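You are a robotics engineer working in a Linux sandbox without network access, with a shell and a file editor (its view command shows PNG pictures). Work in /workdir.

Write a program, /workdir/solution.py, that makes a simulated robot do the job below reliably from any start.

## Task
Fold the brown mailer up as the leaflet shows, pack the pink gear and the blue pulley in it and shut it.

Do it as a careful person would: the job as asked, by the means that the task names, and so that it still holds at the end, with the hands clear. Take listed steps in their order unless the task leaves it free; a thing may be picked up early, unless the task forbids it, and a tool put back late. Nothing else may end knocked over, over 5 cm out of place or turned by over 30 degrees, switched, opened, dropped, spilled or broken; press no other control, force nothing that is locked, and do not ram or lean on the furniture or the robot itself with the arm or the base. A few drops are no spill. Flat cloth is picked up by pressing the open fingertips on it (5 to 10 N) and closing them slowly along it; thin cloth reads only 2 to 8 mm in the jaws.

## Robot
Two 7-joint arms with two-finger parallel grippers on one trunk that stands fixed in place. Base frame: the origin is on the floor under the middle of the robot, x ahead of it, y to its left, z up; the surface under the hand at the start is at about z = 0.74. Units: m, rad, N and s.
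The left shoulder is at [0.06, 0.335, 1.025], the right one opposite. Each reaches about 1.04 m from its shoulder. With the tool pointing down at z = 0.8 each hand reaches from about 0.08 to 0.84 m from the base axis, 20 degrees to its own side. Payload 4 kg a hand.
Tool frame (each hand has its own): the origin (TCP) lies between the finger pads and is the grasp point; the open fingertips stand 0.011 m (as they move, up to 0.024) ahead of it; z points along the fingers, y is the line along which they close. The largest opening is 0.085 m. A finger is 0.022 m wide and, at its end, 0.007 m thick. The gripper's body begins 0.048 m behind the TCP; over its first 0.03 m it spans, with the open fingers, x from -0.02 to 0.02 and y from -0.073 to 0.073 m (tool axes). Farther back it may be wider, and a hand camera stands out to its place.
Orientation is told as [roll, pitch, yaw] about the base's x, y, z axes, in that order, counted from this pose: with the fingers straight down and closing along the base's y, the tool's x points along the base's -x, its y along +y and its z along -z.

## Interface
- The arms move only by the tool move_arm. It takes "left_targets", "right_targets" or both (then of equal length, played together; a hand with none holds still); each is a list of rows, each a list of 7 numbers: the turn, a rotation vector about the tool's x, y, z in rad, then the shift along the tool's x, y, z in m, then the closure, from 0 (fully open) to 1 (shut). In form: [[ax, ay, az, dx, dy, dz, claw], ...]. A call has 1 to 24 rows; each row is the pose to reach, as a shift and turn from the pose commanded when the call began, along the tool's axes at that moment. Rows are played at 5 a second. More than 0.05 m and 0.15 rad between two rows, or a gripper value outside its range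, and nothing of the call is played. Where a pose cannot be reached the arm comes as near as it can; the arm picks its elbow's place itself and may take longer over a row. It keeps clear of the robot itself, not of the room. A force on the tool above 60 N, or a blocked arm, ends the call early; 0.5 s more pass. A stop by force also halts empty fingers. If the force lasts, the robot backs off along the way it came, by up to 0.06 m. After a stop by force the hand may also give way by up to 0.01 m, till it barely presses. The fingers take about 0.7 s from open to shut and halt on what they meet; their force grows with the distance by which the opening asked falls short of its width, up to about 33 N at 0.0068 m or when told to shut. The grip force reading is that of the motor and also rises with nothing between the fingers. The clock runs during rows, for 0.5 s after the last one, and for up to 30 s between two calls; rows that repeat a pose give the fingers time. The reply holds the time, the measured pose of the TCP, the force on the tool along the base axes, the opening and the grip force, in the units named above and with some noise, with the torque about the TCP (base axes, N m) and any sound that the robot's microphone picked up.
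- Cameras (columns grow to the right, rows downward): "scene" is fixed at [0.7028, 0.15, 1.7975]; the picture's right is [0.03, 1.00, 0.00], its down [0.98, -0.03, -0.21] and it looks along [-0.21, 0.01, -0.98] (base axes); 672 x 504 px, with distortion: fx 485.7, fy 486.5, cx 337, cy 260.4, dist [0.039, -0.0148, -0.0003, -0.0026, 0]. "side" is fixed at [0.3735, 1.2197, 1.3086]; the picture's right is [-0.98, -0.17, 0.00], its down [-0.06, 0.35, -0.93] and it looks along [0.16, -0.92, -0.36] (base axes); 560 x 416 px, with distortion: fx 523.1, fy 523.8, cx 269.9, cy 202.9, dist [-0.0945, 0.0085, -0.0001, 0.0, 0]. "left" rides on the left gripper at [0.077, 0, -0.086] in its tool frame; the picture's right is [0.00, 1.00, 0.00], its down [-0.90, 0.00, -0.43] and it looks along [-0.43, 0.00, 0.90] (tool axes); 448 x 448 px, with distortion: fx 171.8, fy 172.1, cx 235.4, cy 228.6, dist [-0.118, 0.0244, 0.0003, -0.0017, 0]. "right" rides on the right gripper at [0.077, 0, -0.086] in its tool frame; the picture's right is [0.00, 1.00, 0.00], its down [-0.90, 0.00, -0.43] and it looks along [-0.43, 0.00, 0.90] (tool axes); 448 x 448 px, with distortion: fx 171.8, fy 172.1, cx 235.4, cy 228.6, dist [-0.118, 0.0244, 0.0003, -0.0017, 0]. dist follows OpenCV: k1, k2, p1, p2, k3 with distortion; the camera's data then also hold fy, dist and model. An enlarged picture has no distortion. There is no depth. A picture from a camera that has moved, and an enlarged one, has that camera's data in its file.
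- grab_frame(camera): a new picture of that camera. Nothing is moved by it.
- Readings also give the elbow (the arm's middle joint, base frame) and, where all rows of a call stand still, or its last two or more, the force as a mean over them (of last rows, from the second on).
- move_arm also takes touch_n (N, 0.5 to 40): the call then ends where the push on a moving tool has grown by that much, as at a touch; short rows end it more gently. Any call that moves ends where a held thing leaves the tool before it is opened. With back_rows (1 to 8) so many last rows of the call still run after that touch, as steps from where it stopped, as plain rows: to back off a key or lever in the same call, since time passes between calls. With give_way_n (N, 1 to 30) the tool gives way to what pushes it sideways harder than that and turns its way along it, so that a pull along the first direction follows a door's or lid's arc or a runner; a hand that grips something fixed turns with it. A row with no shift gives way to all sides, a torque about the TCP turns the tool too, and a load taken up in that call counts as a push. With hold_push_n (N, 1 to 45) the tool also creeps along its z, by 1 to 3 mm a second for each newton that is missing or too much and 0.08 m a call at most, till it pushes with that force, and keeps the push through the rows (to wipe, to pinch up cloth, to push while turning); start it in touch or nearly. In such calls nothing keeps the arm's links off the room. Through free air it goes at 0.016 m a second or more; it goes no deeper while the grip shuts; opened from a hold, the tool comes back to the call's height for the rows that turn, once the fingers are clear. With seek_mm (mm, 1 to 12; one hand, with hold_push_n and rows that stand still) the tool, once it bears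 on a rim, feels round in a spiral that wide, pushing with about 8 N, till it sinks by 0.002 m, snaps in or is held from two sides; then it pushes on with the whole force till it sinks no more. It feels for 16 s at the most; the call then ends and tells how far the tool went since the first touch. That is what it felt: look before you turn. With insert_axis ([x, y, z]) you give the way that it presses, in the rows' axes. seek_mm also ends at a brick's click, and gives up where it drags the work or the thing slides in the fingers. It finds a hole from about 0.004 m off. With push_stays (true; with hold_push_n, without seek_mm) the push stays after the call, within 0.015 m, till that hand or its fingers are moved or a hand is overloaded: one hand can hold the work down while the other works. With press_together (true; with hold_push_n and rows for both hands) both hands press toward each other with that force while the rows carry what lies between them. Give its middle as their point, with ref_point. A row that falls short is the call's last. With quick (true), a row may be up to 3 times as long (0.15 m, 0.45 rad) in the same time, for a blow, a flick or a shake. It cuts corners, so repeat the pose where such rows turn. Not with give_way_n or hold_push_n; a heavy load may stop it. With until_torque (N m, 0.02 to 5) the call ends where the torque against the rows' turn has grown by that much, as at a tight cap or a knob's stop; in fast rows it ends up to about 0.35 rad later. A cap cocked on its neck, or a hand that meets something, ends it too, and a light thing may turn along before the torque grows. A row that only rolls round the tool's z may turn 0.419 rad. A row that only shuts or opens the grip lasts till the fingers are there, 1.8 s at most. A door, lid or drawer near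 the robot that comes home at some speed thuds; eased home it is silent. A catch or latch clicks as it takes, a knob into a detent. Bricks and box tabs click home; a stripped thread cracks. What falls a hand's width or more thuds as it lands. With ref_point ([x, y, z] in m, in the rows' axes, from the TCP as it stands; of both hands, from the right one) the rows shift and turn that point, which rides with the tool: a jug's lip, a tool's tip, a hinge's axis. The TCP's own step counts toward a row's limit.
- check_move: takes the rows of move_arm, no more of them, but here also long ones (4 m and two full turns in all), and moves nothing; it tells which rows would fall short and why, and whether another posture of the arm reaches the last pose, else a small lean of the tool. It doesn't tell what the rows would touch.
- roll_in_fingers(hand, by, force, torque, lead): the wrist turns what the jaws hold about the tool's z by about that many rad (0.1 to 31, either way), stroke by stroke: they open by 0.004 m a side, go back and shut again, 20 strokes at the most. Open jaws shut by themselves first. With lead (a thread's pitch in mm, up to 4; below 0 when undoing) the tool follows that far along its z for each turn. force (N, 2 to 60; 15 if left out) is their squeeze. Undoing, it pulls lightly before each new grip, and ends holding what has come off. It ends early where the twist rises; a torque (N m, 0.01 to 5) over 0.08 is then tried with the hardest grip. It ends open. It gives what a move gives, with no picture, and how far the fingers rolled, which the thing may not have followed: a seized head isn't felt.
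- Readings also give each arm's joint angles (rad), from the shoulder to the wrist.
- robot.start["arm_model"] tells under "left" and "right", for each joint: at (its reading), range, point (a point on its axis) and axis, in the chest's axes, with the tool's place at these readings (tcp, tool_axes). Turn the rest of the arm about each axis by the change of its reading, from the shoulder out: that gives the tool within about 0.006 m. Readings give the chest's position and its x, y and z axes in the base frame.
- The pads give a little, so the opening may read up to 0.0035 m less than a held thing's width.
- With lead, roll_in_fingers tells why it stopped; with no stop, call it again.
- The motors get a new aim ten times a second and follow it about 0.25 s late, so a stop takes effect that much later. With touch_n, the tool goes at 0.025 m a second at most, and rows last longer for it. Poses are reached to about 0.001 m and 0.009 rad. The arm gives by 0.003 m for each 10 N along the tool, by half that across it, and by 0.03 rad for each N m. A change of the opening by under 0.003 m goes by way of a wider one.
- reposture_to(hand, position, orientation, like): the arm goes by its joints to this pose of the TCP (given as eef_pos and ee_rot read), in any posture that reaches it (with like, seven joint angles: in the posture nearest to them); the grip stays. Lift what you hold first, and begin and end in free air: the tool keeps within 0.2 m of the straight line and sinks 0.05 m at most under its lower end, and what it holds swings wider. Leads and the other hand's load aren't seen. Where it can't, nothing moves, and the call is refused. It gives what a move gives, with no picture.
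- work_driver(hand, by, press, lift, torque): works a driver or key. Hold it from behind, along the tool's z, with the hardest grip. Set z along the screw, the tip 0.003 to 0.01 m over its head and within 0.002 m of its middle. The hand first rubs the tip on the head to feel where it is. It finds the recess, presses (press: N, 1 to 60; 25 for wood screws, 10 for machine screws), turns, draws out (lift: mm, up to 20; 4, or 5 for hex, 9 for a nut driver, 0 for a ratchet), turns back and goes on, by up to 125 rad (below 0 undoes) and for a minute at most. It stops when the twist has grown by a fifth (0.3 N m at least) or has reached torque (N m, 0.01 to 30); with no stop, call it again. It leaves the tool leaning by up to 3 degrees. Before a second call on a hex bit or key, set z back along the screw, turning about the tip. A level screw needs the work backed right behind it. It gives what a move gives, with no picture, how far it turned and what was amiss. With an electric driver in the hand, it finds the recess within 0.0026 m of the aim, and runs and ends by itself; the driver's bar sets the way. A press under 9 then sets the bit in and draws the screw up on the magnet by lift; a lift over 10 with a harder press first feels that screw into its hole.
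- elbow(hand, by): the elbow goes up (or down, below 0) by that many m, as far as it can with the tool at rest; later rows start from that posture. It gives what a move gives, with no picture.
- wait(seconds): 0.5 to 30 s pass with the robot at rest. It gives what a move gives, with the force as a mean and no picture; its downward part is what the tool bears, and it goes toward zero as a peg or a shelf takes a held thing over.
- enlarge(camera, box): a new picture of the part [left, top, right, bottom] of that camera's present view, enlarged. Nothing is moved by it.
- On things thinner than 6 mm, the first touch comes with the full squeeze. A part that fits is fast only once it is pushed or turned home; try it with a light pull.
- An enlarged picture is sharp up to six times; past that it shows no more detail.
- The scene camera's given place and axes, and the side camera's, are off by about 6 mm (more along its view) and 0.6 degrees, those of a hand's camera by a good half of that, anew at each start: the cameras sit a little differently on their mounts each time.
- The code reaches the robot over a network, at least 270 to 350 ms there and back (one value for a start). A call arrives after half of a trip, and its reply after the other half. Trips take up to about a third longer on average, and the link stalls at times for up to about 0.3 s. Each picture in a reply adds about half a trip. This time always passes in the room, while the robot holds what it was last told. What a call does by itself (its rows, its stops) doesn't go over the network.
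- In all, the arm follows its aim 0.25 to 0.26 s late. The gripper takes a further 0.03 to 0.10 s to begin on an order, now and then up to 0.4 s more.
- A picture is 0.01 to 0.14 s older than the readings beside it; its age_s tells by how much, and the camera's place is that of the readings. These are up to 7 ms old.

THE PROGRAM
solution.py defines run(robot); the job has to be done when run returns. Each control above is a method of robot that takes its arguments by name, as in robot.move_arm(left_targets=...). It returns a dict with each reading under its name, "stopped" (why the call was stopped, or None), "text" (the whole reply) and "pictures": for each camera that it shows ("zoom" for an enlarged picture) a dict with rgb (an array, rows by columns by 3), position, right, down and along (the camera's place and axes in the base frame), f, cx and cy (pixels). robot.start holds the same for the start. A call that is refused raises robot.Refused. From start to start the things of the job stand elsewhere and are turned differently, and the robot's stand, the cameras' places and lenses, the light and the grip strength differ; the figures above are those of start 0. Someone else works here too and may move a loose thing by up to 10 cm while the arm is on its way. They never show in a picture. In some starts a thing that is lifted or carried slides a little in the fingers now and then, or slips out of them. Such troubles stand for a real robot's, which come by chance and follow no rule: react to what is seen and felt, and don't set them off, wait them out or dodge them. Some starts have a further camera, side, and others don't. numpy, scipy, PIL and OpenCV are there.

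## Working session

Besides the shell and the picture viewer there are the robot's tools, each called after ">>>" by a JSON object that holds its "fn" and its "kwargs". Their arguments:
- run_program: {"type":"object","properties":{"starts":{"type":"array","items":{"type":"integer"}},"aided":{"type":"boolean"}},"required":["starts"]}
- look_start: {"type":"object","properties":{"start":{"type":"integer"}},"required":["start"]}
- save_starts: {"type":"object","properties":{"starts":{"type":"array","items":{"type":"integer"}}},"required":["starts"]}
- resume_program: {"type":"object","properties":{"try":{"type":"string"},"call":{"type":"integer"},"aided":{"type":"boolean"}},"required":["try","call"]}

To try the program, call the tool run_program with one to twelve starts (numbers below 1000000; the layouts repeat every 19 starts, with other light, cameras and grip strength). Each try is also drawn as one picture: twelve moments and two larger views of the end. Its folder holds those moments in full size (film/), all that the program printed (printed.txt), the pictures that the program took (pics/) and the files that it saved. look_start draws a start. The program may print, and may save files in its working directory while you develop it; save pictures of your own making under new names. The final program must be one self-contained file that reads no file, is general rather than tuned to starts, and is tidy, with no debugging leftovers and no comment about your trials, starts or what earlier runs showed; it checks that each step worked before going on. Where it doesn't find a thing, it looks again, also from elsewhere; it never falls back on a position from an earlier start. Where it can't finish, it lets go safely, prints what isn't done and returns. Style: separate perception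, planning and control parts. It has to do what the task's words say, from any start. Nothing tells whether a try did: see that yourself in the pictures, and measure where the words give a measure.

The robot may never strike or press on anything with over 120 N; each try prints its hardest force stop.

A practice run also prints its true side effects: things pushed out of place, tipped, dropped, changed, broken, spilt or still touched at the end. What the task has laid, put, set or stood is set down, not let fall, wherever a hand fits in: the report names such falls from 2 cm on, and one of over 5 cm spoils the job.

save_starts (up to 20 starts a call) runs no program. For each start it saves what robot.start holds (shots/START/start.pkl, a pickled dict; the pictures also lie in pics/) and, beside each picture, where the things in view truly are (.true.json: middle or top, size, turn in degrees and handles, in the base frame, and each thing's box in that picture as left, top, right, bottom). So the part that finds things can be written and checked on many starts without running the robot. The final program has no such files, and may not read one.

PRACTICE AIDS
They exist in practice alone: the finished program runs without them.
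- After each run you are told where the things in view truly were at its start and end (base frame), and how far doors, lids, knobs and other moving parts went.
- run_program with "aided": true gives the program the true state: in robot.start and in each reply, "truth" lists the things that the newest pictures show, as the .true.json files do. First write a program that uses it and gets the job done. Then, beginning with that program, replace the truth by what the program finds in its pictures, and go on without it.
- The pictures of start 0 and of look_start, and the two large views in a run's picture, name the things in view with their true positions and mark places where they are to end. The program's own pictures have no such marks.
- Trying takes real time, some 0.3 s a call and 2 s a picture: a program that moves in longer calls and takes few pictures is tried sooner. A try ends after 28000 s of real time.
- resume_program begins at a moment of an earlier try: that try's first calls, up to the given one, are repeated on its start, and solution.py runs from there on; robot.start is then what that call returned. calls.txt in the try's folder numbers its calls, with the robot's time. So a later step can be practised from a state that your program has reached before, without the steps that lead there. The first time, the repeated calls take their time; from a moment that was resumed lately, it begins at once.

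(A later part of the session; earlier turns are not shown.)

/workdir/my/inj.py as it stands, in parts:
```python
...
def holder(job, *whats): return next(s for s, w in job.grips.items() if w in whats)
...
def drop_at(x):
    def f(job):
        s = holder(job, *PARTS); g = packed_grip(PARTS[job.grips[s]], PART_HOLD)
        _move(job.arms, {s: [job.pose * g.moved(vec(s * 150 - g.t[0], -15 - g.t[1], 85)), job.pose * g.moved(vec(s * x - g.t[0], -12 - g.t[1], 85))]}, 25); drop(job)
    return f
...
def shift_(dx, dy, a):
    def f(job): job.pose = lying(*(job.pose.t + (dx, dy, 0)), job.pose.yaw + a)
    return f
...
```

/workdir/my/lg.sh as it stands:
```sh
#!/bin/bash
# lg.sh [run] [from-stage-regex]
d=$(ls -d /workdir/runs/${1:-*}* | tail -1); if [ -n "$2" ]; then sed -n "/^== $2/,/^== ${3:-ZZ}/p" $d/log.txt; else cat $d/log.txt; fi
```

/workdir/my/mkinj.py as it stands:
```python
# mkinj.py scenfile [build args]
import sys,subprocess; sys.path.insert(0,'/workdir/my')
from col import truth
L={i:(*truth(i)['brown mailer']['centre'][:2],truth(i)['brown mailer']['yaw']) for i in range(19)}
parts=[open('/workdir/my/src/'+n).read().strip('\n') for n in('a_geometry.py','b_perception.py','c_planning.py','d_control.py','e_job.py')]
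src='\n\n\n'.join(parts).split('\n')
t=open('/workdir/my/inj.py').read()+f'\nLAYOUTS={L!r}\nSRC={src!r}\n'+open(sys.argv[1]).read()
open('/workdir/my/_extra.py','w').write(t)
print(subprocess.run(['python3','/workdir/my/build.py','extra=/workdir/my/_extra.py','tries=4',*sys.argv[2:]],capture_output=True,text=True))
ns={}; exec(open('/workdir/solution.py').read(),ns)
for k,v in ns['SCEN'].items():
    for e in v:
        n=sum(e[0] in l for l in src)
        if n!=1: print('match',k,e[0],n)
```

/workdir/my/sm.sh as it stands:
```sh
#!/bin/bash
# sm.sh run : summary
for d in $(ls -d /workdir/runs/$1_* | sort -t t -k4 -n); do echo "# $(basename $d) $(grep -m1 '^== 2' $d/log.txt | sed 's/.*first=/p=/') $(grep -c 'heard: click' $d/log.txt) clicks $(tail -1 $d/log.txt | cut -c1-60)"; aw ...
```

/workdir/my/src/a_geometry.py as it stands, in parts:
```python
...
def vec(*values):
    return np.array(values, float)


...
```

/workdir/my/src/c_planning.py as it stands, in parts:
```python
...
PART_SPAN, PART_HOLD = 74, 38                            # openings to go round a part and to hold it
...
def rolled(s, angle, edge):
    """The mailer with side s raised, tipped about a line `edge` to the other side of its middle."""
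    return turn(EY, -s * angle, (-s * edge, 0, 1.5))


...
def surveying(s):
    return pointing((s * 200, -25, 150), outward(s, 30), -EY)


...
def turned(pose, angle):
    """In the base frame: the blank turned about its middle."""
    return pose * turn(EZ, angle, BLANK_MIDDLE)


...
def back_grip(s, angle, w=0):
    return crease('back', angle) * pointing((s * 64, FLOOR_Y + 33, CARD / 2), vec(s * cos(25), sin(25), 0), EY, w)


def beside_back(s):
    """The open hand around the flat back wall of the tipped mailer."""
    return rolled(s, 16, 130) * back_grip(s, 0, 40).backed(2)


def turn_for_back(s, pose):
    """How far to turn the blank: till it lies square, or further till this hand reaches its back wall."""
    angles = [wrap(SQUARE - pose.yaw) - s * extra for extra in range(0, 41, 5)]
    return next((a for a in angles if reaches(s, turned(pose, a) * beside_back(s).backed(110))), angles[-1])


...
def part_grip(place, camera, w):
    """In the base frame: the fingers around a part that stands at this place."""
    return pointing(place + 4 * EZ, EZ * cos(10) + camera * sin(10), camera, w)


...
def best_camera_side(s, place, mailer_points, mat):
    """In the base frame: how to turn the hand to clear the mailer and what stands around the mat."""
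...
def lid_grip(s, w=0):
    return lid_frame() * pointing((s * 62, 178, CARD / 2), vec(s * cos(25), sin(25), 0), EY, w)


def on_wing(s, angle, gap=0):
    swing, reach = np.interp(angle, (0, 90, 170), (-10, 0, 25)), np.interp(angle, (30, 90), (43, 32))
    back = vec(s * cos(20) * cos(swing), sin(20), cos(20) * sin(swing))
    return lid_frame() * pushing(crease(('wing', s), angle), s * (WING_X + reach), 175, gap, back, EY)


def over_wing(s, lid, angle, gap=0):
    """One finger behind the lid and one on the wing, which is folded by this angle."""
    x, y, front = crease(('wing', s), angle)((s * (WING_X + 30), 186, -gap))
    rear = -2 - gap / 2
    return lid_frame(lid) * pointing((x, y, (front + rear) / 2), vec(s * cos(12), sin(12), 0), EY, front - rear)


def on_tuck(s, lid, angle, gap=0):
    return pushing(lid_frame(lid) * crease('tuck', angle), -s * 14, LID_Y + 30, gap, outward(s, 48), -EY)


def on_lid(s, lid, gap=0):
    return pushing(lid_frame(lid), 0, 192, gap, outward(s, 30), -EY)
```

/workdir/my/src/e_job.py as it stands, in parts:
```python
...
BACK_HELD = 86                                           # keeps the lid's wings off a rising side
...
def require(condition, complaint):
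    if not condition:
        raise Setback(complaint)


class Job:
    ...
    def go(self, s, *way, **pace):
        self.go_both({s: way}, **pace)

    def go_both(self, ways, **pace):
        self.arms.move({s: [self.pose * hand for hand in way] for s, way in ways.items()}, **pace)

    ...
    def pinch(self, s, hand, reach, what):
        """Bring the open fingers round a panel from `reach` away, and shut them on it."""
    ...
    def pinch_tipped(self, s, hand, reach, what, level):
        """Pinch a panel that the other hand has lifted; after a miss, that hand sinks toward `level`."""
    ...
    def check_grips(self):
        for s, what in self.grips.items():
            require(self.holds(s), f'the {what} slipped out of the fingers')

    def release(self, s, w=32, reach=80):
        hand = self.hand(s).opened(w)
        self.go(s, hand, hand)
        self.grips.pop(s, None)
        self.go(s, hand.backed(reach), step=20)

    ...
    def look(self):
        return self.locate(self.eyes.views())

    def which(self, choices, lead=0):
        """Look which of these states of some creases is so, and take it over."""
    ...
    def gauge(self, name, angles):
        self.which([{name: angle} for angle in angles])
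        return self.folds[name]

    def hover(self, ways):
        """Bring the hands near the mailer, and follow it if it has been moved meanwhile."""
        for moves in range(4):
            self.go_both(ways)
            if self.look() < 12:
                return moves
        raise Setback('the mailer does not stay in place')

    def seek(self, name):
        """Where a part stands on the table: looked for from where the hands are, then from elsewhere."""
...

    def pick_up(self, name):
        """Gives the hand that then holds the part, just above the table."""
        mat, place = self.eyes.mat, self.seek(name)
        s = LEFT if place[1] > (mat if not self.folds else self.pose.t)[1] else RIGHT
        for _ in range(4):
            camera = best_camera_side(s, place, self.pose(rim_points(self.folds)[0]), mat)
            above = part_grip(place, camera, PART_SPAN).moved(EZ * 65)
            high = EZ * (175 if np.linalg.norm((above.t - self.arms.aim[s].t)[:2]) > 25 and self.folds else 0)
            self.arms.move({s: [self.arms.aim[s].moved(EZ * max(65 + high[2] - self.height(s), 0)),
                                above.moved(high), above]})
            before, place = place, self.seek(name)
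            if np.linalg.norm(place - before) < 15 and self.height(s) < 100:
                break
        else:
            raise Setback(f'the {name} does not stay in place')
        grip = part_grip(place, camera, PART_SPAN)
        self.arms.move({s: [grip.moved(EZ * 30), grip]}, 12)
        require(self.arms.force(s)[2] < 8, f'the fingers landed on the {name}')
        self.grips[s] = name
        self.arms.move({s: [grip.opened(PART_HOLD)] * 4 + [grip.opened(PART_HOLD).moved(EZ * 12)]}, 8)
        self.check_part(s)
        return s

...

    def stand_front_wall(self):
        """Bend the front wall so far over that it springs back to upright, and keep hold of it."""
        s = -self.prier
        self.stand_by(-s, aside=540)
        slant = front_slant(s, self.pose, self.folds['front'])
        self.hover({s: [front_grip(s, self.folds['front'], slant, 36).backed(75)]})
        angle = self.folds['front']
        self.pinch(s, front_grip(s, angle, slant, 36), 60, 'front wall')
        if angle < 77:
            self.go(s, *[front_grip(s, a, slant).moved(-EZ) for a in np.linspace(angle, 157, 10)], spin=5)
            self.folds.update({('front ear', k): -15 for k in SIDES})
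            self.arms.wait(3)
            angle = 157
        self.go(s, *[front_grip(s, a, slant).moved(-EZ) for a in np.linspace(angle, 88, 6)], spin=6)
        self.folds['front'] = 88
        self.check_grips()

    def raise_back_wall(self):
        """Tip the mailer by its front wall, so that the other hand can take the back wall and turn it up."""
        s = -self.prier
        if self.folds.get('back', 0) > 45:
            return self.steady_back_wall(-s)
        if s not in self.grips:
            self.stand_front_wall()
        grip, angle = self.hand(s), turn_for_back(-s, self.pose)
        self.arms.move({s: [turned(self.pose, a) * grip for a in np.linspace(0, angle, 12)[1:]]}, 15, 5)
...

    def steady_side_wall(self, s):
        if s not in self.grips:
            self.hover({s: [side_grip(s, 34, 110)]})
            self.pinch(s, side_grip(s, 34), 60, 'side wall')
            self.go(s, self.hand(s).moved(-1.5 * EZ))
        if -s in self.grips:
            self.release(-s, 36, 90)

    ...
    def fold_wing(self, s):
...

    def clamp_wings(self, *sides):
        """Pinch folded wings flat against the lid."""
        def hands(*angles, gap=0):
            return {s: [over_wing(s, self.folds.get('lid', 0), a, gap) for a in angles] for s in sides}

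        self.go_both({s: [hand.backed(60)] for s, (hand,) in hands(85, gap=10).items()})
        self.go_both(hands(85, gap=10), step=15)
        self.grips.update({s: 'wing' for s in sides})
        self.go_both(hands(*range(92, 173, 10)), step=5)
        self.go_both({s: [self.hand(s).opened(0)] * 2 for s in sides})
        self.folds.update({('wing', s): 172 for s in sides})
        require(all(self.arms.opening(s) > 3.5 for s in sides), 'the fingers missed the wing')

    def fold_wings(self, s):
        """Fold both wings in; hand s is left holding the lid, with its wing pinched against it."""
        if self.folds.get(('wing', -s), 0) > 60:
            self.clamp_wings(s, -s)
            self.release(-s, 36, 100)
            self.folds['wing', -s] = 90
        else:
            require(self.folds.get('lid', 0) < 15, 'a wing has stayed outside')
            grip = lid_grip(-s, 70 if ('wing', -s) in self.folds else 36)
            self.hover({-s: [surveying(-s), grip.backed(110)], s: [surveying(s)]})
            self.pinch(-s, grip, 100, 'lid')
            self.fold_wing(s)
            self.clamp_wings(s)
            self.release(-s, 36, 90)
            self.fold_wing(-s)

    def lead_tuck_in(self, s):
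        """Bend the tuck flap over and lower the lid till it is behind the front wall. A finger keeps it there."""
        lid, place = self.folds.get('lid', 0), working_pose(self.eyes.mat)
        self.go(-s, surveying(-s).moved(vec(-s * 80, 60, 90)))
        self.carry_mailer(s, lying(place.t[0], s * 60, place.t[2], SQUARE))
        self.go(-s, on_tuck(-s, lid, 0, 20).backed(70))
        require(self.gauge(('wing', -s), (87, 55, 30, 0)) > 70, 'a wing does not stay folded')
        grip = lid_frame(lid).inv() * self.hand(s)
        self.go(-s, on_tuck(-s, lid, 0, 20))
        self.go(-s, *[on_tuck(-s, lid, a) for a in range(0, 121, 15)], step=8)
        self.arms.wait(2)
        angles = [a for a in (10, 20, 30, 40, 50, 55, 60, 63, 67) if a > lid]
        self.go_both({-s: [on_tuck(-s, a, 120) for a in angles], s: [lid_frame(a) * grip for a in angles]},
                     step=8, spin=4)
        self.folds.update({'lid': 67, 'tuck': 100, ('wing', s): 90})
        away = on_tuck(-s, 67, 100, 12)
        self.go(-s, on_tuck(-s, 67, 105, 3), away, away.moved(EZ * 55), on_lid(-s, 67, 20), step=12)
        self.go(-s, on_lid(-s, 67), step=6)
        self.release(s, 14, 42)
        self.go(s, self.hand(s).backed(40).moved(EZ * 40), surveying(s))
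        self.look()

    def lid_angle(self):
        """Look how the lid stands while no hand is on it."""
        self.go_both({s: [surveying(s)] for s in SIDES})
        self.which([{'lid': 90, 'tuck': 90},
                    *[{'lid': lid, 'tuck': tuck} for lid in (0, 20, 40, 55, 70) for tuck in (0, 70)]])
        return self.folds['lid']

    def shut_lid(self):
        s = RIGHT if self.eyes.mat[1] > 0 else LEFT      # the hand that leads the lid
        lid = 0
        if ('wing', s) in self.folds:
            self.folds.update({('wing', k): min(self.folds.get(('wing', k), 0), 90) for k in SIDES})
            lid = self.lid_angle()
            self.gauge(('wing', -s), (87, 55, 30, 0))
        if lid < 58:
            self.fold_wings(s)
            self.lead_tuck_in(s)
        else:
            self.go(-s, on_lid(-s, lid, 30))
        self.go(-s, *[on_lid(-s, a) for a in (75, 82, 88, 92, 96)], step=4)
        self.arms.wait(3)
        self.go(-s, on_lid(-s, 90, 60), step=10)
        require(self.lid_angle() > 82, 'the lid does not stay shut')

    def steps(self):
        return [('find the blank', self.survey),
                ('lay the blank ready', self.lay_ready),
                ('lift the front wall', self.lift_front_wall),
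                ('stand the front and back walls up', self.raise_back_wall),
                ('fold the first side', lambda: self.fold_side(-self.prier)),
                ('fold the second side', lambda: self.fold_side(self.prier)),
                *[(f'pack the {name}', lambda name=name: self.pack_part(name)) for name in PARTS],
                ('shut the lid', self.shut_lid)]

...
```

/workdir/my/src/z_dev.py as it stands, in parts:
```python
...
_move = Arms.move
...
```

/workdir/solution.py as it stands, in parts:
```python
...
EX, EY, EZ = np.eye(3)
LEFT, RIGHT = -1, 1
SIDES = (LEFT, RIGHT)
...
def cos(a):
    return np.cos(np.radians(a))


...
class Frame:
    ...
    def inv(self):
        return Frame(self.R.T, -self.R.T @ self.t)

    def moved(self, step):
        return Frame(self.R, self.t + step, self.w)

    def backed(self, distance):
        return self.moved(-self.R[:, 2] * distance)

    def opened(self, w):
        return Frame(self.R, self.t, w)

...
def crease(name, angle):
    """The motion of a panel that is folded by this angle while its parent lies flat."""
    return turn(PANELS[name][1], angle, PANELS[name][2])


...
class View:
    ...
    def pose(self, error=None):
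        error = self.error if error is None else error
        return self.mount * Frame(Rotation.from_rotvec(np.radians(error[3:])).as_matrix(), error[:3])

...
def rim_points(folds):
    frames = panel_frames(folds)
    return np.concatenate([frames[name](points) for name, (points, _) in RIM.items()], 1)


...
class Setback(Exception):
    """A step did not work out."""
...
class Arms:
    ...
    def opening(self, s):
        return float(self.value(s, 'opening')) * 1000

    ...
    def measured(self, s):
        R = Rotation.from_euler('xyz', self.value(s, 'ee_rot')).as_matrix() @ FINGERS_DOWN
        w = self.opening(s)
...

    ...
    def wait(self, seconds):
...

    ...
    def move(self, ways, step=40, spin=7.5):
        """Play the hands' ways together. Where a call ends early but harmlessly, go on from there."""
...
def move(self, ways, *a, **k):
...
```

```bash
cd /workdir/my; ./sm.sh 074 14 | grep -v 'out of reach' | cut -c1-150; ./lg.sh 074_start3 8 | tail -22 | cut -c1-170
```

```text
# 074_start0 p=1 pose [482 -25 740 -23] mat[548 12 740] 2 clicks == FAILED shut the lid
   3 @65 !! INJECT [tipped(r) for r in (6, 12, 16)] slide_
   3 @72 !! SETBACK the fingers missed the back wall
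   6 @254 !! INJECT self.go(s, *past_the_wing drop
   8 @301   note: stopped in row 4 (left hand): the held thing left the tool; the commanded pose is now the measured one
   8 @304 !! INJECT self.go(s, on_wing(s, 140) setback
   8 @304 !! SETBACK INJECTED
   8 @334 !! SETBACK the fingers missed the wing
# 074_start1 p=1 pose [447 -74 740 -25] mat[496 -36 740] 2 clicks == FAILED pack the pink gear
   0 @3 !! INJECT moved(vec(*shift)) part_
   4 @131 !! INJECT tipped(1.17) * grip slide_
   4 @137 !! SETBACK the fingers missed the side wall
   6 @297 !! INJECT self.go(s, *past_the_wing drop_at
   6 @297   note: heard: thud
   6 @297 !! SETBACK the pink gear is not between the fingers
   6 @349 !! SETBACK the pink gear does not stay in place
   6 @396 !! SETBACK the pink gear does not stay in place
   6 @443 !! SETBACK the pink gear does not stay in place
# 074_start10 p=-1 pose [659 55 740 -172] mat[748 20 740] 2 clicks == FAILED shut the lid
   3 @118 !! INJECT [tipped(r) for r in (6, 12, 16)] slide_
   3 @125 !! SETBACK the fingers missed the back wall
   4 @217   note: stopped in row 12 (right hand): the held thing left the tool; the commanded pose is now the measured one
   5 @262 !! INJECT self.go(s, *[inner_grip(s, a, 4 * (a < 80)) setback
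   5 @262 !! SETBACK INJECTED
   6 @323 !! INJECT self.go(s, *past_the_wing drop_at
   6 @323   note: heard: thud
   6 @323 !! SETBACK the pink gear is not between the fingers
   8 @415 !! INJECT self.go(-s, on_tuck(-s, lid, 0, 20).backed(70)) setback
   8 @415 !! SETBACK INJECTED
   8 @432   note: stopped in row 3 (right hand): the held thing left the tool; the commanded pose is now the measured one
   8 @436 !! SETBACK the wing slipped out of the fingers
   8 @453 !! SETBACK the fingers missed the wing
# 074_start2 p=-1 pose [454 8 740 -154] mat[504 -36 740] 2 clicks == end call 422 t=742
   3 @95 !! INJECT self.stand_by(-s, aside=540) shift_
   5 @225 !! INJECT tipped(1.17) * grip slide_
   7 @301 !! INJECT self.go(s, *past_the_wing drop_at
   7 @301 !! SETBACK the blue pulley is not between the fingers
   8 @371 !! INJECT self.go(-s, *[on_tuck(-s, lid, a) for a setback
   8 @371 !! SETBACK INJECTED
# 074_start3 p=1 pose [455 -122 740 -28] mat[500 -84 740] 2 clicks == end call 400 t=716
   1 @37 !! INJECT self.arms.move({s: [fingers(way[-1] shift_
   4 @153 !! INJECT self.go(s, beside_wall(s, 215, 50, 62, 72)) setback
   4 @153 !! SETBACK INJECTED
   6 @278 !! INJECT self.go(s, *past_the_wing drop_at
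   6 @278   note: heard: thud
   6 @278 !! SETBACK the pink gear is not between the fingers
   8 @351 !! INJECT self.go(-s, on_lid(-s, 67), step=6) setback
   8 @351 !! SETBACK INJECTED
   8 @373 !! SETBACK the lid does not stay shut
# 074_start4 p=1 pose [458 27 740 -25] mat[500 64 740] 2 clicks == FAILED shut the lid
   1 @22 !! INJECT hand.moved((goal - hand.t) drop
   4 @180 !! INJECT self.go(s, over_ridge(s, 150, 44) setback
   4 @180 !! SETBACK INJECTED
   6 @304 !! INJECT self.go(s, free.moved(EZ * 110 part_
   7 @339 !! SETBACK an arm cannot follow its way
   8 @383 !! INJECT self.go_both({-s: [on_tuck(-s, a, 120) setback
   8 @383 !! SETBACK INJECTED
# 074_start6 p=-1 pose [459 52 740 -162] mat[496 16 740] 2 clicks == end call 428 t=802
   3 @90 !! INJECT [tipped(r) for r in (6, 12, 16)] slide_
   3 @97 !! SETBACK the fingers missed the back wall
   5 @254 !! INJECT self.go(s, beside_wall(s, 91, 26, 0, 36) setback
   5 @254 !! SETBACK INJECTED
   6 @304 !! INJECT self.go(s, *past_the_wing drop_at
   6 @304   note: heard: thud
   6 @304 !! SETBACK the pink gear is not between the fingers
   8 @357 !! INJECT self.go_both({s: [self.hand(s).opened(0)] * 2 setback
   8 @357 !! SETBACK INJECTED
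# 074_start7 p=-1 pose [501 49 740 -155] mat[548 12 740] 0 clicks == FAILED stand the front and back walls up
   3 @120 !! INJECT self.go(-s, back_grip(-s, 75) setback
   3 @120 !! SETBACK INJECTED
   3 @153 !! SETBACK the fingers missed the back wall
   3 @186 !! SETBACK the fingers missed the back wall
   3 @219 !! SETBACK the fingers missed the back wall
374 withdraw:631>let_go:93 l[-221 -24 201]
375 withdraw:633>stand_by:99 l[-342 -56 252]w61.0
376 reposture left [-0.81 0.32 -1.19 1.82 0.32 1.22 2.50] [0.1 0 0.1]
377 withdraw:631>let_go:93 r[242 5 201]
378 withdraw:633>stand_by:99 r[317 -70 249]w60.5
379 reposture right [-1.15 0.58 -1.57 1.82 0.59 1.36 2.41] [-0.4 -0.1 0]
380 shut_lid:592>lid_angle:582 l[-201 -25 151] r[201 -26 149]
383 FIT shut_lid:592>lid_angle:583 ag0.97 err[-0.3 -0.1 -0.3] front=84 lid=86 tuck=89 |
386 FIT shut_lid:593>gauge:130 ag1.00 err[-0.3 0 -0.2] lid=80 tuck=92 |
387 shut_lid:598 r[-8 -19 103]
388 shut_lid:599 r[-8 -24 75]F[3 7 28] tilt3 pull[28 16 15]t3
390 shut_lid:601 r[-6 -24 130] m[1 -9 0] gear[-47 -25 11] pull[29 16 11]
391 shut_lid:602>lid_angle:582 l[-200 -25 150] r[200 -24 150] m[1 -9 0]
394 FIT shut_lid:602>lid_angle:583 ag0.98 err[-0.8 -0.5 0.1] lid=88 tuck=89 |
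394 FIT shut_lid:602>lid_angle:583 ag0.97 err[-0.8 -0.5 0.1] lid=86 |
395 withdraw:631>let_go:93 l[-230 -18 203]
396 withdraw:633>stand_by:99 l[-343 -51 251]w60.3
397 reposture left [-0.81 0.32 -1.19 1.83 0.31 1.21 2.50] [-0.2 -0.1 -0.2]
398 withdraw:631>let_go:93 r[229 -15 202]
399 withdraw:633>stand_by:99 r[317 -59 249]w59.5
400 reposture right [-1.14 0.60 -1.59 1.82 0.62 1.38 2.38] [0.4 1.2 -0.8]
== end call 400 t=716
```

```bash
cd /workdir/my; for d in /workdir/runs/069_* /workdir/runs/070_*; do echo $(basename $d) $(sed -n '/^== 8/,$p' $d/log.txt | grep -E 'FIT' | sed -E 's/^[0-9]+ FIT [^ ]+ //; s/\|//; s/shift//' | head -4 | tr '\n' ';' | cut -c1-200) $(sed -n '/^== 8/,$p' $d/log.txt | grep -E '^[0-9]+ shut_lid:[0-9]+ ' | head -1 | cut -d' ' -f3-); done
```

```text
069_start1000 ag0.99 [0.2 0.2 0] ;ag0.97 [2.2 -1.0 1.1] front=86 back=88 rwing=81 ;ag0.99 [-0.6 1.9 -0.1] front=83 back=90 lwing=89 rwing=79 lid=64 tuck=94 ;ag0.99 [-0.6 -9.2 -0.3] back=91 lid=85 ; r[-7 -30 63]F[0 2 5]
069_start1001 ag0.99 [0.3 0.2 0] ;ag0.98 [2.7 -0.7 2.3] front=87 back=88 ;ag0.97 [0 0 0] ;ag0.99 [0.6 2.9 0.8] front=84 back=91 lwing=89 lid=65 tuck=96 ; r[-6 -31 63]F[1 1 4]
069_start1002 ag0.99 [-0.1 0.3 0.1] ;ag0.99 [3.2 0.9 2.0] back=88 ;ag0.99 [0 0 0] ;ag1.00 [-0.4 6.5 1.0] front=84 back=92 lwing=89 lid=64 tuck=102 ; r[-5 -31 62]F[0 2 4]
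069_start1003 ag0.99 [0.4 -0.1 -0.1] back=86 ;ag0.99 [4.4 -0.1 1.1] front=85 back=88 rwing=90 ;ag0.99 [0 0 0] rwing=90 ;ag0.99 [-0.8 3.9 1.7] front=84 back=91 lwing=89 lid=63 ; r[-7 -30 63]F[0 0 4]
069_start1004 ag0.99 [0.5 0.2 -0.2] front=85 ;ag0.99 [4.5 -1.3 1.8] back=88 rwing=89 ;ag0.99 [0 0 0] rwing=90 ;ag0.99 [-0.4 3.2 1.6] front=83 back=91 lwing=89 lid=64 tuck=99 ; r[-6 -30 62]F[0 2 4]
069_start1005 ag1.00 [0.4 0 0] front=86 ;ag0.96 [3.1 -1.8 1.6] back=88 rwing=90 ;ag0.96 [0 0 0] rwing=90 ;ag1.00 [-1.9 3.5 0.3] front=84 back=91 lwing=89 lid=64 tuck=98 ; r[-6 -31 62]F[1 1 6]
069_start1006 ag0.99 [0.2 -0.1 -0.2] ;ag0.94 [4.0 0.6 1.6] back=88 rwing=91 ;ag0.94 [0 0 0] rwing=91 ;ag1.00 [-0.8 4.6 1.1] front=85 back=92 lwing=89 lid=62 tuck=103 ; r[-6 -30 63]F[-1 3 3]
069_start1007 ag0.98 [-0.2 0.6 -0.1] ;ag0.99 [-4.7 -1.7 -2.0] front=86 back=88 lwing=93 ;ag0.99 [0 0 0] lwing=93 ;ag1.00 [1.7 1.8 -0.3] front=84 back=91 rwing=89 lid=62 ; l[6 -30 63]F[0 0 3]
069_start1008 ag0.99 [0 -0.3 -0.1] ;ag0.97 [2.0 -0.3 1.5] back=88 ;ag0.99 [-0.4 2.5 0.7] front=84 back=91 lwing=89 lid=63 tuck=97 ;ag0.99 [-0.9 -8.8 1.2] lid=85 tuck=89 ; r[-7 -30 62]F[0 1 5]
069_start1009 ag0.97 [-0.1 0.4 0] front=89 ;ag0.98 [3.7 0.5 2.7] back=88 rwing=90 ;ag0.97 [0 -0.1 0.1] rwing=90 ;ag0.98 [-0.5 4.0 1.9] front=88 back=91 lwing=89 lid=64 tuck=103 ; r[-6 -31 63]F[-1 2 5]
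070_start114007 ag0.98 [-1.1 -0.7 0.1] front=86 ;ag0.98 [-1.9 -1.6 -1.3] front=88 back=87 lwing=89 ;ag0.99 [1.4 3.7 0.1] front=84 back=91 rwing=89 lid=64 tuck=96 ;ag0.99 [1.2 -8.1 0] front=85 lid=85 ; l[7 -31 63]F[0 2 4]
070_start133008 ag0.98 [-0.6 0.1 0.2] ;ag0.96 [-0.5 -2.5 -0.7] back=88 lwing=89 ;ag0.99 [1.1 1.3 -0.6] front=83 back=90 rwing=89 lid=64 tuck=96 ;ag0.99 [2.6 -9.0 0] front=84 lid=85 ; l[6 -29 62]F[0 2 6]
070_start152009 ag0.96 [0.6 -0.1 0] ;ag0.99 [1.8 -1.8 1.0] back=88 rwing=90 ;ag0.98 [-0.1 2.6 -0.4] front=84 back=91 lwing=89 lid=64 tuck=101 ;ag0.99 [-0.7 -10.1 0.4] lid=85 ; r[-7 -31 63]F[0 1 3]
070_start171010 ag0.98 [-0.7 0.3 0] ;ag0.95 [-2.0 -3.7 -1.0] back=88 ;ag0.95 [0 0 0] ;ag0.98 [-0.8 2.7 -0.2] front=83 back=91 rwing=89 lid=61 tuck=101 ; l[7 -30 63]F[1 2 4]
070_start190011 ag0.98 [0.4 0.4 0] front=85 ;ag0.96 [3.7 -1.7 1.7] back=88 rwing=89 ;ag0.96 [0 0 0] rwing=89 ;ag0.98 [-1.2 2.0 0] front=83 back=91 lwing=88 lid=62 tuck=99 ; r[-6 -31 63]F[-1 1 4]
070_start38003 ag0.99 [0.2 0 0] ;ag0.98 [2.6 0.3 1.7] front=86 back=88 rwing=85 ;ag1.00 [-1.1 3.2 0.7] front=84 back=91 lwing=89 lid=64 tuck=102 ;ag0.98 [-0.4 -8.9 -0.1] lid=86 tuck=89 ; r[-7 -30 62]F[0 2 4]
070_start57004 ag1.00 [-0.5 0.2 0.2] front=89 ;ag0.98 [-3.1 0.1 -2.3] back=88 lwing=91 ;ag0.98 [0 0 0] lwing=91 ;ag0.99 [0.8 1.8 -0.8] front=84 back=90 rwing=89 lid=64 tuck=96 ; l[5 -30 62]F[-1 2 4]
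070_start76005 ag0.99 [0.2 0.4 0] front=91 ;ag0.99 [1.4 0.3 1.0] back=88 rwing=91 ;ag0.99 [-0.2 6.1 1.8] front=89 back=91 lwing=89 lid=65 tuck=105 ;ag1.00 [-0.6 -9.7 -1.1] lid=85 ; r[-6 -30 63]F[0 2 7]
070_start95006 ag0.99 [-0.5 0.6 0.2] front=89 ;ag0.94 [-1.9 2.2 -1.4] back=88 ;ag0.99 [1.4 5.9 -0.4] back=90 rwing=89 lid=66 tuck=103 ;ag0.99 [1.7 -10.0 -0.2] front=86 lid=85 ; l[7 -31 63]F[0 2 5]
```

```bash
cd /workdir/my; sed -n '/^== 6/,$p' /workdir/runs/074_start1/log.txt | cut -c1-190 | sed -n '9,42p'; ./lg.sh 074_start4 7 8 | cut -c1-190 | head -20
```

```text
297 pack_part:516>pack:232 l[-224 -14 18]w48.6 gear[-223 -15 24]
!! INJECT self.go(s, *past_the_wing drop_at
  note: heard: thud
!! SETBACK the pink gear is not between the fingers
300 withdraw:631>let_go:93 l[-108 -22 153]w38.3 gear[-121 -15 8]
301 withdraw:633>stand_by:99 l[-350 -75 250]w60.3
302 reposture left [-0.89 0.31 -1.20 1.83 0.31 1.21 2.57] [-0.1 0 -0.2]
303 withdraw:633>stand_by:99 r[310 -73 251]w60.2
304 reposture right [-1.00 0.32 -1.20 1.83 0.32 1.22 2.67] [0 0 0.2]
305 pack:227>stand_by:99 l[-349 -73 250]w60.3 r[311 -73 250]w60.2
308 FIT pack:228>is_packed:248 ag0.97 err[-1.1 -1.3 0]  |
312 seek:146>stand_by:99 l[-349 -73 250]w60.3 r[311 -73 250]w60.2
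313 pick_up:180>seek:147 l[-349 -73 250]w60.3 r[311 -73 250]w60.2
317 pack:230>pick_up:186 l[-118 -15 70]w74.0
321 seek:146>stand_by:99 l[-348 -73 249]w60.0 r[311 -73 250]w60.2
322 pick_up:188>seek:147 l[-348 -73 249]w60.0 r[311 -73 250]w60.2
326 pack:230>pick_up:186 l[-120 -17 72]w73.9
330 seek:146>stand_by:99 l[-349 -70 250]w59.9 r[311 -73 250]w60.2
331 pick_up:188>seek:147 l[-349 -70 250]w59.9 r[311 -73 250]w60.2
335 pack:230>pick_up:186 l[-120 -17 69]w74.6
339 seek:146>stand_by:99 l[-351 -72 249]w60.7 r[311 -73 250]w60.2
340 pick_up:188>seek:147 l[-351 -72 249]w60.7 r[311 -73 250]w60.2
344 pack:230>pick_up:186 l[-116 -13 70]w74.8
348 seek:146>stand_by:99 l[-349 -72 251]w60.6 r[311 -73 250]w60.2
349 pick_up:188>seek:147 l[-349 -72 251]w60.6 r[311 -73 250]w60.2
!! SETBACK the pink gear does not stay in place
353 withdraw:633>stand_by:99 l[-349 -72 251]w60.6
354 reposture left [-0.89 0.32 -1.20 1.83 0.31 1.21 2.57] [-0.3 -0.1 -0.4]
355 withdraw:633>stand_by:99 r[311 -73 250]w60.2
356 reposture right [-1.00 0.32 -1.21 1.83 0.32 1.22 2.67] [0 -0.1 0.3]
357 pack:227>stand_by:99 l[-349 -73 250]w60.6 r[311 -73 250]w60.2
360 FIT pack:228>is_packed:248 ag0.97 err[-1.0 -1.3 0]  |
364 pack:230>pick_up:186 l[-118 -13 70]w74.0
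368 seek:146>stand_by:99 l[-349 -73 248]w59.9 r[311 -73 250]w60.2
== 7 pack the blue pulley call 307 t=563 first=1 pose [475 64 740 -90] mat[500 64 740]
308 pack:227>stand_by:99 l[-297 -75 249]w60.8 r[361 -75 250]w60.1
311 FIT pack:228>is_packed:248 ag0.98 err[0.6 -1.7 0] front=88 |
315 pack:230>pick_up:186 r[239 -200 69]w74.0
319 pack:230>pick_up:186 r[312 -140 69]w74.0
323 pack:230>pick_up:194 r[313 -142 3]w74.0
324 pack:230>pick_up:197 r[312 -142 17]w47.9 pull[310 -140 23]
325 pack_part:516>pack:232 r[225 -15 17]w47.9 pull[224 -15 23]
328 FIT pack_part:516>pack:234 ag0.99 err[0.2 -1.8 -0.1]  |
329 pack_part:516>pack:235 r[29 -9 98]w47.9 pull[27 -9 104]t11
330 pack_part:516>pack:237 r[29 -9 25]w47.9 pull[28 -8 31]t11
331 pack_part:516>pack:239 r[29 21 14]w47.9 gear[-35 23 11] pull[27 21 20]t11
332 pack_part:516>pack:241 r[30 21 42]w56.8 gear[-43 23 11] pull[29 21 11]
  note: right hand out of reach, approached as far as the arm can: row 7 (row 7: joint 3, 7 at its end (1 is at the shoulder); short by 0.007 m and 0.035 rad)
  note: right hand out of reach, approached as far as the arm can: row 1 (row 1: joint 3, 7 at its end (1 is at the shoulder); short by 0.021 m and 0.087 rad)
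  note: right hand out of reach, approached as far as the arm can: row 1 (row 1: joint 3, 7 at its end (1 is at the shoulder); short by 0.021 m and 0.087 rad)
  note: right hand out of reach, approached as far as the arm can: row 1 (row 1: joint 3, 7 at its end (1 is at the shoulder); short by 0.02 m and 0.087 rad)
  note: right hand out of reach, approached as far as the arm can: row 1 (row 1: joint 3, 7 at its end (1 is at the shoulder); short by 0.02 m and 0.087 rad)
  note: right hand out of reach, approached as far as the arm can: row 1 (row 1: joint 3, 7 at its end (1 is at the shoulder); short by 0.019 m and 0.087 rad)
  note: right hand out of reach, approached as far as the arm can: row 1 (row 1: joint 3, 7 at its end (1 is at the shoulder); short by 0.029 m and 0.122 rad)
```

```bash
cd /workdir/my; sed -n '/INJECT/,$p' /workdir/runs/074_start7/log.txt | cut -c1-170 | head -32; cp -r src /tmp/src_074
```

```text
!! INJECT self.go(-s, back_grip(-s, 75) setback
!! SETBACK INJECTED
121 let_go:91>release:76 l[-65 54 34]F[-2 1 1]w70.3 tilt3 bw=46 fw=91
122 let_go:91>release:78 l[-164 58 80]w70.3 bw=38 fw=88
123 withdraw:633>stand_by:99 l[-323 -80 251]w60.3 riw=1
124 reposture left [-0.96 0.32 -1.20 1.83 0.32 1.21 2.63] [-0.5 -0.5 0]
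125 let_go:91>release:76 r[43 -52 31]w70.8
126 let_go:91>release:78 r[44 -57 141]w70.8
127 withdraw:633>stand_by:99 r[339 -77 248]w60.9
128 reposture right [-0.93 0.31 -1.19 1.83 0.31 1.21 2.61] [0.2 -0.4 0.1]
129 stand_fro:343>stand_by:99 l[-532 -81 250]w60.3
130 stand_fro:345>hover:136 r[45 -61 108]w35.6
133 FIT stand_fro:345>hover:137 ag0.66 err[-0.2 1.4 0.1] rfront ear=-14 |
133 FIT stand_fro:345>hover:137 ag0.66 err[-0.2 1.4 0.1] rfront ear=-14 |
134 stand_fro:347>pinch:48 r[45 -59 93]w35.6
135 stand_fro:347>pinch:49 r[45 -54 31]w35.6
136 stand_fro:347>pinch:52 r[44 -53 32]w2.9
137 raise_bac:363>stand_fro:353 r[46 -52 31]w2.9 bw=36
138 raise_bac:365 r[44 -52 32]w2.9
139 raise_bac:367 l[-202 -27 149]
142 FIT raise_bac:368 ag0.67 err[0.1 0.9 0]  |
142 FIT raise_bac:368 ag0.69 err[0.1 1.2 0.1]  |
144 raise_bac:376 l[-155 133 123]w39.9 r[58 -54 54]w2.9 m[6 1 0] tilt16 fw=82 riw=3 row=8 rwt=4
145 pinch_tip:58>pinch:48 l[-118 112 73]w39.9 m[6 1 0] tilt16
146 pinch_tip:58>pinch:49 l[-59 84 55]w39.9 m[7 1 0] tilt16 bw=38 fw=87
147 pinch_tip:58>pinch:52 l[-60 85 56]F[-1 1 2] m[6 -1 1] tilt15 bw=36 fw=81 lbe=2
148 pinch_tip:60>release:76 l[-60 85 56]w40.0 m[7 1 0] tilt16 bw=42 fw=86
149 pinch_tip:60>release:78 l[-140 126 81]w40.0 m[6 1 0] tilt16 bw=39 fw=82
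150 raise_bac:377>pinch_tip:64 r[55 -54 46]w2.9 m[4 1 0] tilt12
151 raise_bac:377>pinch_tip:64 r[53 -52 42]w2.9 m[4 1 0] tilt8 row=5 rwt=1
152 raise_bac:377>pinch_tip:64 r[50 -52 37]w2.9 m[3 1 0] tilt4 fw=85
153 raise_bac:377>pinch_tip:64 r[46 -52 32]F[1 -1 2]w2.9 bw=36 fw=88 riw=1 row=1
```

```bash
cd /workdir/my; python3 - <<'E'
import re
def sub(path, old, new, n=1):
    t=open(path).read(); assert t.count(old)>=1, old; assert n==0 or t.count(old)==n, (t.count(old), old); open(path,'w').write(t.replace(old,new))
P='src/c_planning.py'; J='src/e_job.py'
sub(P,'''def beside_back(s):
    """The open hand around the flat back wall of the tipped mailer."""
    return rolled(s, 16, 130) * back_grip(s, 0, 40).backed(2)
''','''def beside_back(s, angle=0):
    """The open hand around the back wall of the tipped mailer."""
    return rolled(s, 16, 130) * back_grip(s, angle, 40).backed(2)
''')
sub(P,'''    rear = -2 - gap / 2
''','''    rear = -np.interp(angle, (120, 172), (12, 2))
''')
sub(J,'''        mat, place = self.eyes.mat, self.seek(name)
        s = LEFT if place[1] > (mat if not self.folds else self.pose.t)[1] else RIGHT
        for _ in range(4):
            camera = best_camera_side(s, place, self.pose(rim_points(self.folds)[0]), mat)
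            above = part_grip(place, camera, PART_SPAN).moved(EZ * 65)
            high = EZ * (175 if np.linalg.norm((above.t - self.arms.aim[s].t)[:2]) > 25 and self.folds else 0)
            self.arms.move({s: [self.arms.aim[s].moved(EZ * max(65 + high[2] - self.height(s), 0)),
                                above.moved(high), above]})
            before, place = place, self.seek(name)
            if np.linalg.norm(place - before) < 15 and self.height(s) < 100:
                break
        else:
            raise Setback(f'the {name} does not stay in place')
        grip = part_grip(place, camera, PART_SPAN)
''','''        mat, place = self.eyes.mat, self.seek(name)
        s = LEFT if place[1] > (mat if not self.folds else self.pose.t)[1] else RIGHT
        for _ in range(4):
            camera = best_camera_side(s, place, self.pose(rim_points(self.folds)[0]), mat)
            self.reach_over(s, part_grip(place, camera, PART_SPAN))
            before, place = place, self.seek(name)
            if np.linalg.norm(place - before) < 15:
                break
        else:
            raise Setback(f'the {name} does not stay in place')
        grip = part_grip(place, camera, PART_SPAN)
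        if self.height(s) > 100:
            self.reach_over(s, grip)
''')
sub(J,'''    def pick_up(self, name):
''','''    def reach_over(self, s, grip):
        """Bring a hand to just above a grip on the table, by a way that clears the mailer's lid."""
        hand, above = self.arms.aim[s], grip.moved(EZ * 65)
        high = 175 if self.folds and np.linalg.norm((above.t - hand.t)[:2]) > 25 else 0
        self.arms.move({s: [hand.moved(EZ * max(65 + high - self.height(s), 0)), above.moved(EZ * high), above]})

    def pick_up(self, name):
''')
t=open(J).read()
a=t.index('    def raise_back_wall(self):'); b=t.index('    def steady_side_wall(self, s):')
t=t[:a]+'''    def back_wall_angle(self):
        self.go_both({s: [surveying(s)] for s in SIDES})
        return self.gauge('back', (0, 15, 30, 45, 60, 75, 88))

    def lift_back_wall(self, s, start):
        """Tip the mailer by its front wall, so that hand s can take the back wall and turn it up."""
        self.stand_front_wall(-s)
        grip, angle = self.hand(-s), turn_for_back(s, self.pose)
        self.arms.move({-s: [turned(self.pose, a) * grip for a in np.linspace(0, angle, 12)[1:]]}, 15, 5)
        self.pose = turned(self.pose, angle)
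        self.go(s, surveying(s))
        self.look()
        grip = self.hand(-s)

        def tipped(roll):
            return rolled(s, roll, 130) * crease('front', -roll / 3) * grip

        rolls = (13, 10, 7, 4, 2, 0)
        beside = beside_back(s, start)
        self.go_both({-s: [tipped(r) for r in (6, 12, 16)], s: [beside.backed(110).moved(EZ * 40)]}, spin=6)
        self.pinch_tipped(s, beside, 65, 'back wall', grip)
        self.folds['back'] = start
        self.go_both({-s: [tipped(r) for r in rolls],
                      s: [rolled(s, r, 130) * back_grip(s, max(start, (16 - r) * 4)) for r in rolls]}, spin=4)
        self.go(s, back_grip(s, 75), back_grip(s, 85), spin=5)
        self.release(-s, reach=60)
        self.go(-s, surveying(-s))

    def stand_walls(self):
        """Stand the front wall up and then the back wall, which stays held."""
        s = self.prier
        angle = self.back_wall_angle() if 'back' in self.folds else 0
        if angle > 45:
            self.take_back_wall(s, angle)
        else:
            self.lift_back_wall(s, angle)
        if angle < 70:
            self.go(s, *[back_grip(s, a) for a in (100, 110, 120, 130)], spin=4)
            self.arms.wait(3)
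            self.go(s, *[back_grip(s, a) for a in (118, 102, BACK_HELD)], spin=5)
        self.folds['back'] = BACK_HELD
        self.check_grips()
        self.look()

    def take_back_wall(self, s, angle):
        self.go(s, back_grip(s, angle, 36).backed(110).moved(EZ * 30))
        self.pinch(s, back_grip(s, angle, 36), 90, 'back wall')
        self.go(s, back_grip(s, BACK_HELD), spin=3)
        self.folds['back'] = BACK_HELD

    # ---- the sides

    def steady_back_wall(self, s):
        if s not in self.grips:
            self.take_back_wall(s, self.back_wall_angle())

'''+t[b:]
t=t.replace('''    def stand_front_wall(self):
        """Bend the front wall so far over that it springs back to upright, and keep hold of it."""
        s = -self.prier
''','''    def stand_front_wall(self, s):
        """Bend the front wall so far over that it springs back to upright, and keep hold of it."""
''').replace("('stand the front and back walls up', self.raise_back_wall)","('stand the front and back walls up', self.stand_walls)")
a=t.index('    def clamp_wings(self, *sides):'); b=t.index('    def lead_tuck_in(self, s):')
t=t[:a]+'''    def clamp_wings(self, *sides):
        """Pinch folded wings flat against the lid, wherever the back wall's lean has put that."""
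        lid = self.folds['lid']
        lean = EY * (0 if self.grips else 135 * cos(self.folds['back']))

        def hands(*angles, gap=0):
            return {s: [over_wing(s, lid, a, gap).moved(lean * min((172 - a) / 50, 1)) for a in angles] for s in sides}

        self.go_both({s: [hand.backed(60)] for s, (hand,) in hands(85, gap=10).items()})
        self.go_both(hands(85, gap=10), step=15)
        self.grips.update({s: 'wing' for s in sides})
        self.go_both(hands(*range(92, 173, 10)), step=5)
        self.go_both({s: [self.hand(s).opened(0)] * 2 for s in sides})
        self.folds.update({('wing', s): 172 for s in sides})
        require(all(3.5 < self.arms.opening(s) < 12 for s in sides), 'the fingers missed the wing')

    def fold_wings(self, s):
        """Fold both wings in. Gives the hand that is left holding the lid, with its wing pinched against it."""
        folded = [k for k in SIDES if self.folds.get(('wing', k), 0) > 60]
        if len(folded) == 2:
            self.clamp_wings(s, -s)
            self.release(-s, 36, 100)
            self.folds['wing', -s] = 90
            return s
        s = folded[0] if folded else s
        require(self.folds.setdefault('lid', 0) < 15, 'a wing has stayed outside')
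        self.hover({-s: [surveying(-s), lid_grip(-s, 70).backed(110)], s: [surveying(s)]})
        self.pinch(-s, lid_grip(-s, 70), 100, 'lid')
        self.fold_wing(s)
        self.check_grips()
        self.clamp_wings(s)
        self.release(-s, 36, 90)
        self.fold_wing(-s)
        return s

'''+t[b:]
a=t.index('    def lid_angle(self):'); b=t.index('    def steps(self):')
t=t[:a]+'''    def lid_angle(self):
        """Look how the lid stands while no hand is on it."""
        self.go_both({s: [surveying(s)] for s in SIDES})
        self.which([{'lid': 90, 'tuck': 90},
                    *[{'lid': lid, 'tuck': tuck} for lid in (0, 20, 40, 55, 70) for tuck in (0, 70)]])
        return self.folds['lid']

    def wing_angle(self, s):
        return self.gauge(('wing', s), (87, 55, 30, 0))

    def shut_lid(self):
        s = RIGHT if self.eyes.mat[1] > 0 else LEFT      # the hand that leads the lid
        lid = 0
        if 'lid' in self.folds:
            self.folds.update({('wing', k): min(self.folds.get(('wing', k), 0), 90) for k in SIDES})
            lid = self.lid_angle()
            if lid < 58:
                for k in SIDES:
                    self.wing_angle(k)
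        if lid < 58:
            s = self.fold_wings(s)
            self.lead_tuck_in(s)
        else:
            self.go(-s, on_lid(-s, lid, 30))
        self.go(-s, *[on_lid(-s, a) for a in (75, 82, 88, 92, 96)], step=4)
        self.arms.wait(3)
        height = self.pose.inv()(self.arms.measured(-s).t)[2]
        self.go(-s, on_lid(-s, 90, 60), step=10)
        require(height < on_lid(-s, 90).t[2], 'the lid does not go right down')
        require(self.lid_angle() > 80, 'the lid does not stay shut')

'''+t[b:]
t=t.replace("require(self.gauge(('wing', -s), (87, 55, 30, 0)) > 70, 'a wing","require(self.wing_angle(-s) > 70, 'a wing").replace("lid, place = self.folds.get('lid', 0), working_pose","lid, place = self.folds['lid'], working_pose")
open(J,'w').write(t)
E
python3 build.py final; cd /workdir; python3 - <<'E'
ns={}; exec(open('solution.py').read(),ns)
for a in (82,85,88,90,92,96): print(a, ns['on_lid'](1,a).t)
for a in (85,92,122,172): h=ns['over_wing'](1,0,a,10*(a==85)); print(a,h.t,h.w)
E
```

```text
82 [ -6.49519053 -17.11807901  80.15878189]
85 [ -6.49519053 -20.59403571  76.04250508]
88 [ -6.49519053 -23.86946969  71.89936223]
90 [ -6.49519053 -25.93723401  69.12794726]
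92 [ -6.49519053 -27.90935594  66.35301464]
96 [ -6.49519053 -31.55718117  60.8061199 ]
85 [ 91.37091131  46.15674521 136.11375498] 42.383549901154296
92 [ 77.75210134  45.58157075 136.12379469] 43.53407405562662
122 [ 62.67449422  47.28787927 136.09401096] 39.35170639642719
172 [ 47.80071759  52.76721563 135.99836879] 9.160595131914315
```

```bash
cd /workdir; cat >> my/inj.py <<'E'
def slip_(*whats):
    def f(job):
        s = holder(job, *whats); a = job.arms.aim[s]
        _move(job.arms, {s: [a.opened(14)] * 2 + [a.opened(14).backed(55)] + [a.backed(55)] * 2}, 14); _move(job.arms, {s: [a.backed(55)]})
    return f
E
cat > my/scen2.py <<'E'
WING='self.go(s, *past_the_wing'; B75='self.go(s, back_grip(s, 75)'; CARRY='self.go(-s, surveying(-s).moved(vec(-s * 80'
SCEN = {
 0: [('self.go(s, on_wing(s, 140)',1,setback)],
 1: [(WING,1,drop_at(120)), ('self.go(s, on_wing(s, 140)',2,setback)],
 3: [('for a in (100, 110, 120, 130)',1,setback), (WING,2,drop_at(112)), ('self.go(s, on_wing(s, 0, 14).backed(80))',1,setback)],
 7: [(B75,1,setback), ('self.go(s, self.hand(s).backed(40).moved(EZ * 40)',1,setback)],
 10: [('max(start, (16 - r) * 4)',1,setback), ('self.go(-s, on_tuck(-s, lid, 0, 20).backed(70))',1,setback)],
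 4: [('self.go(s, *map(finger',2,setback), ('self.go_both({-s: [on_tuck(-s, a, 120)',1,setback)],
 8: [('self.go(s, *map(finger',3,setback), ('self.go(-s, *[on_tuck(-s, lid, a) for a',1,setback)],
 11: [('self.go(s, free.moved(EZ * 110',2,shift_(50,-50,12)), ('self.go_both({s: [self.hand(s).opened(0)] * 2',1,setback)],
}
E
python3 my/mkinj.py my/scen2.py save=0
```

```text
CompletedProcess(args=['python3', '/workdir/my/build.py', 'extra=/workdir/my/_extra.py', 'tries=4', 'save=0'], returncode=0, stdout='', stderr='')
```

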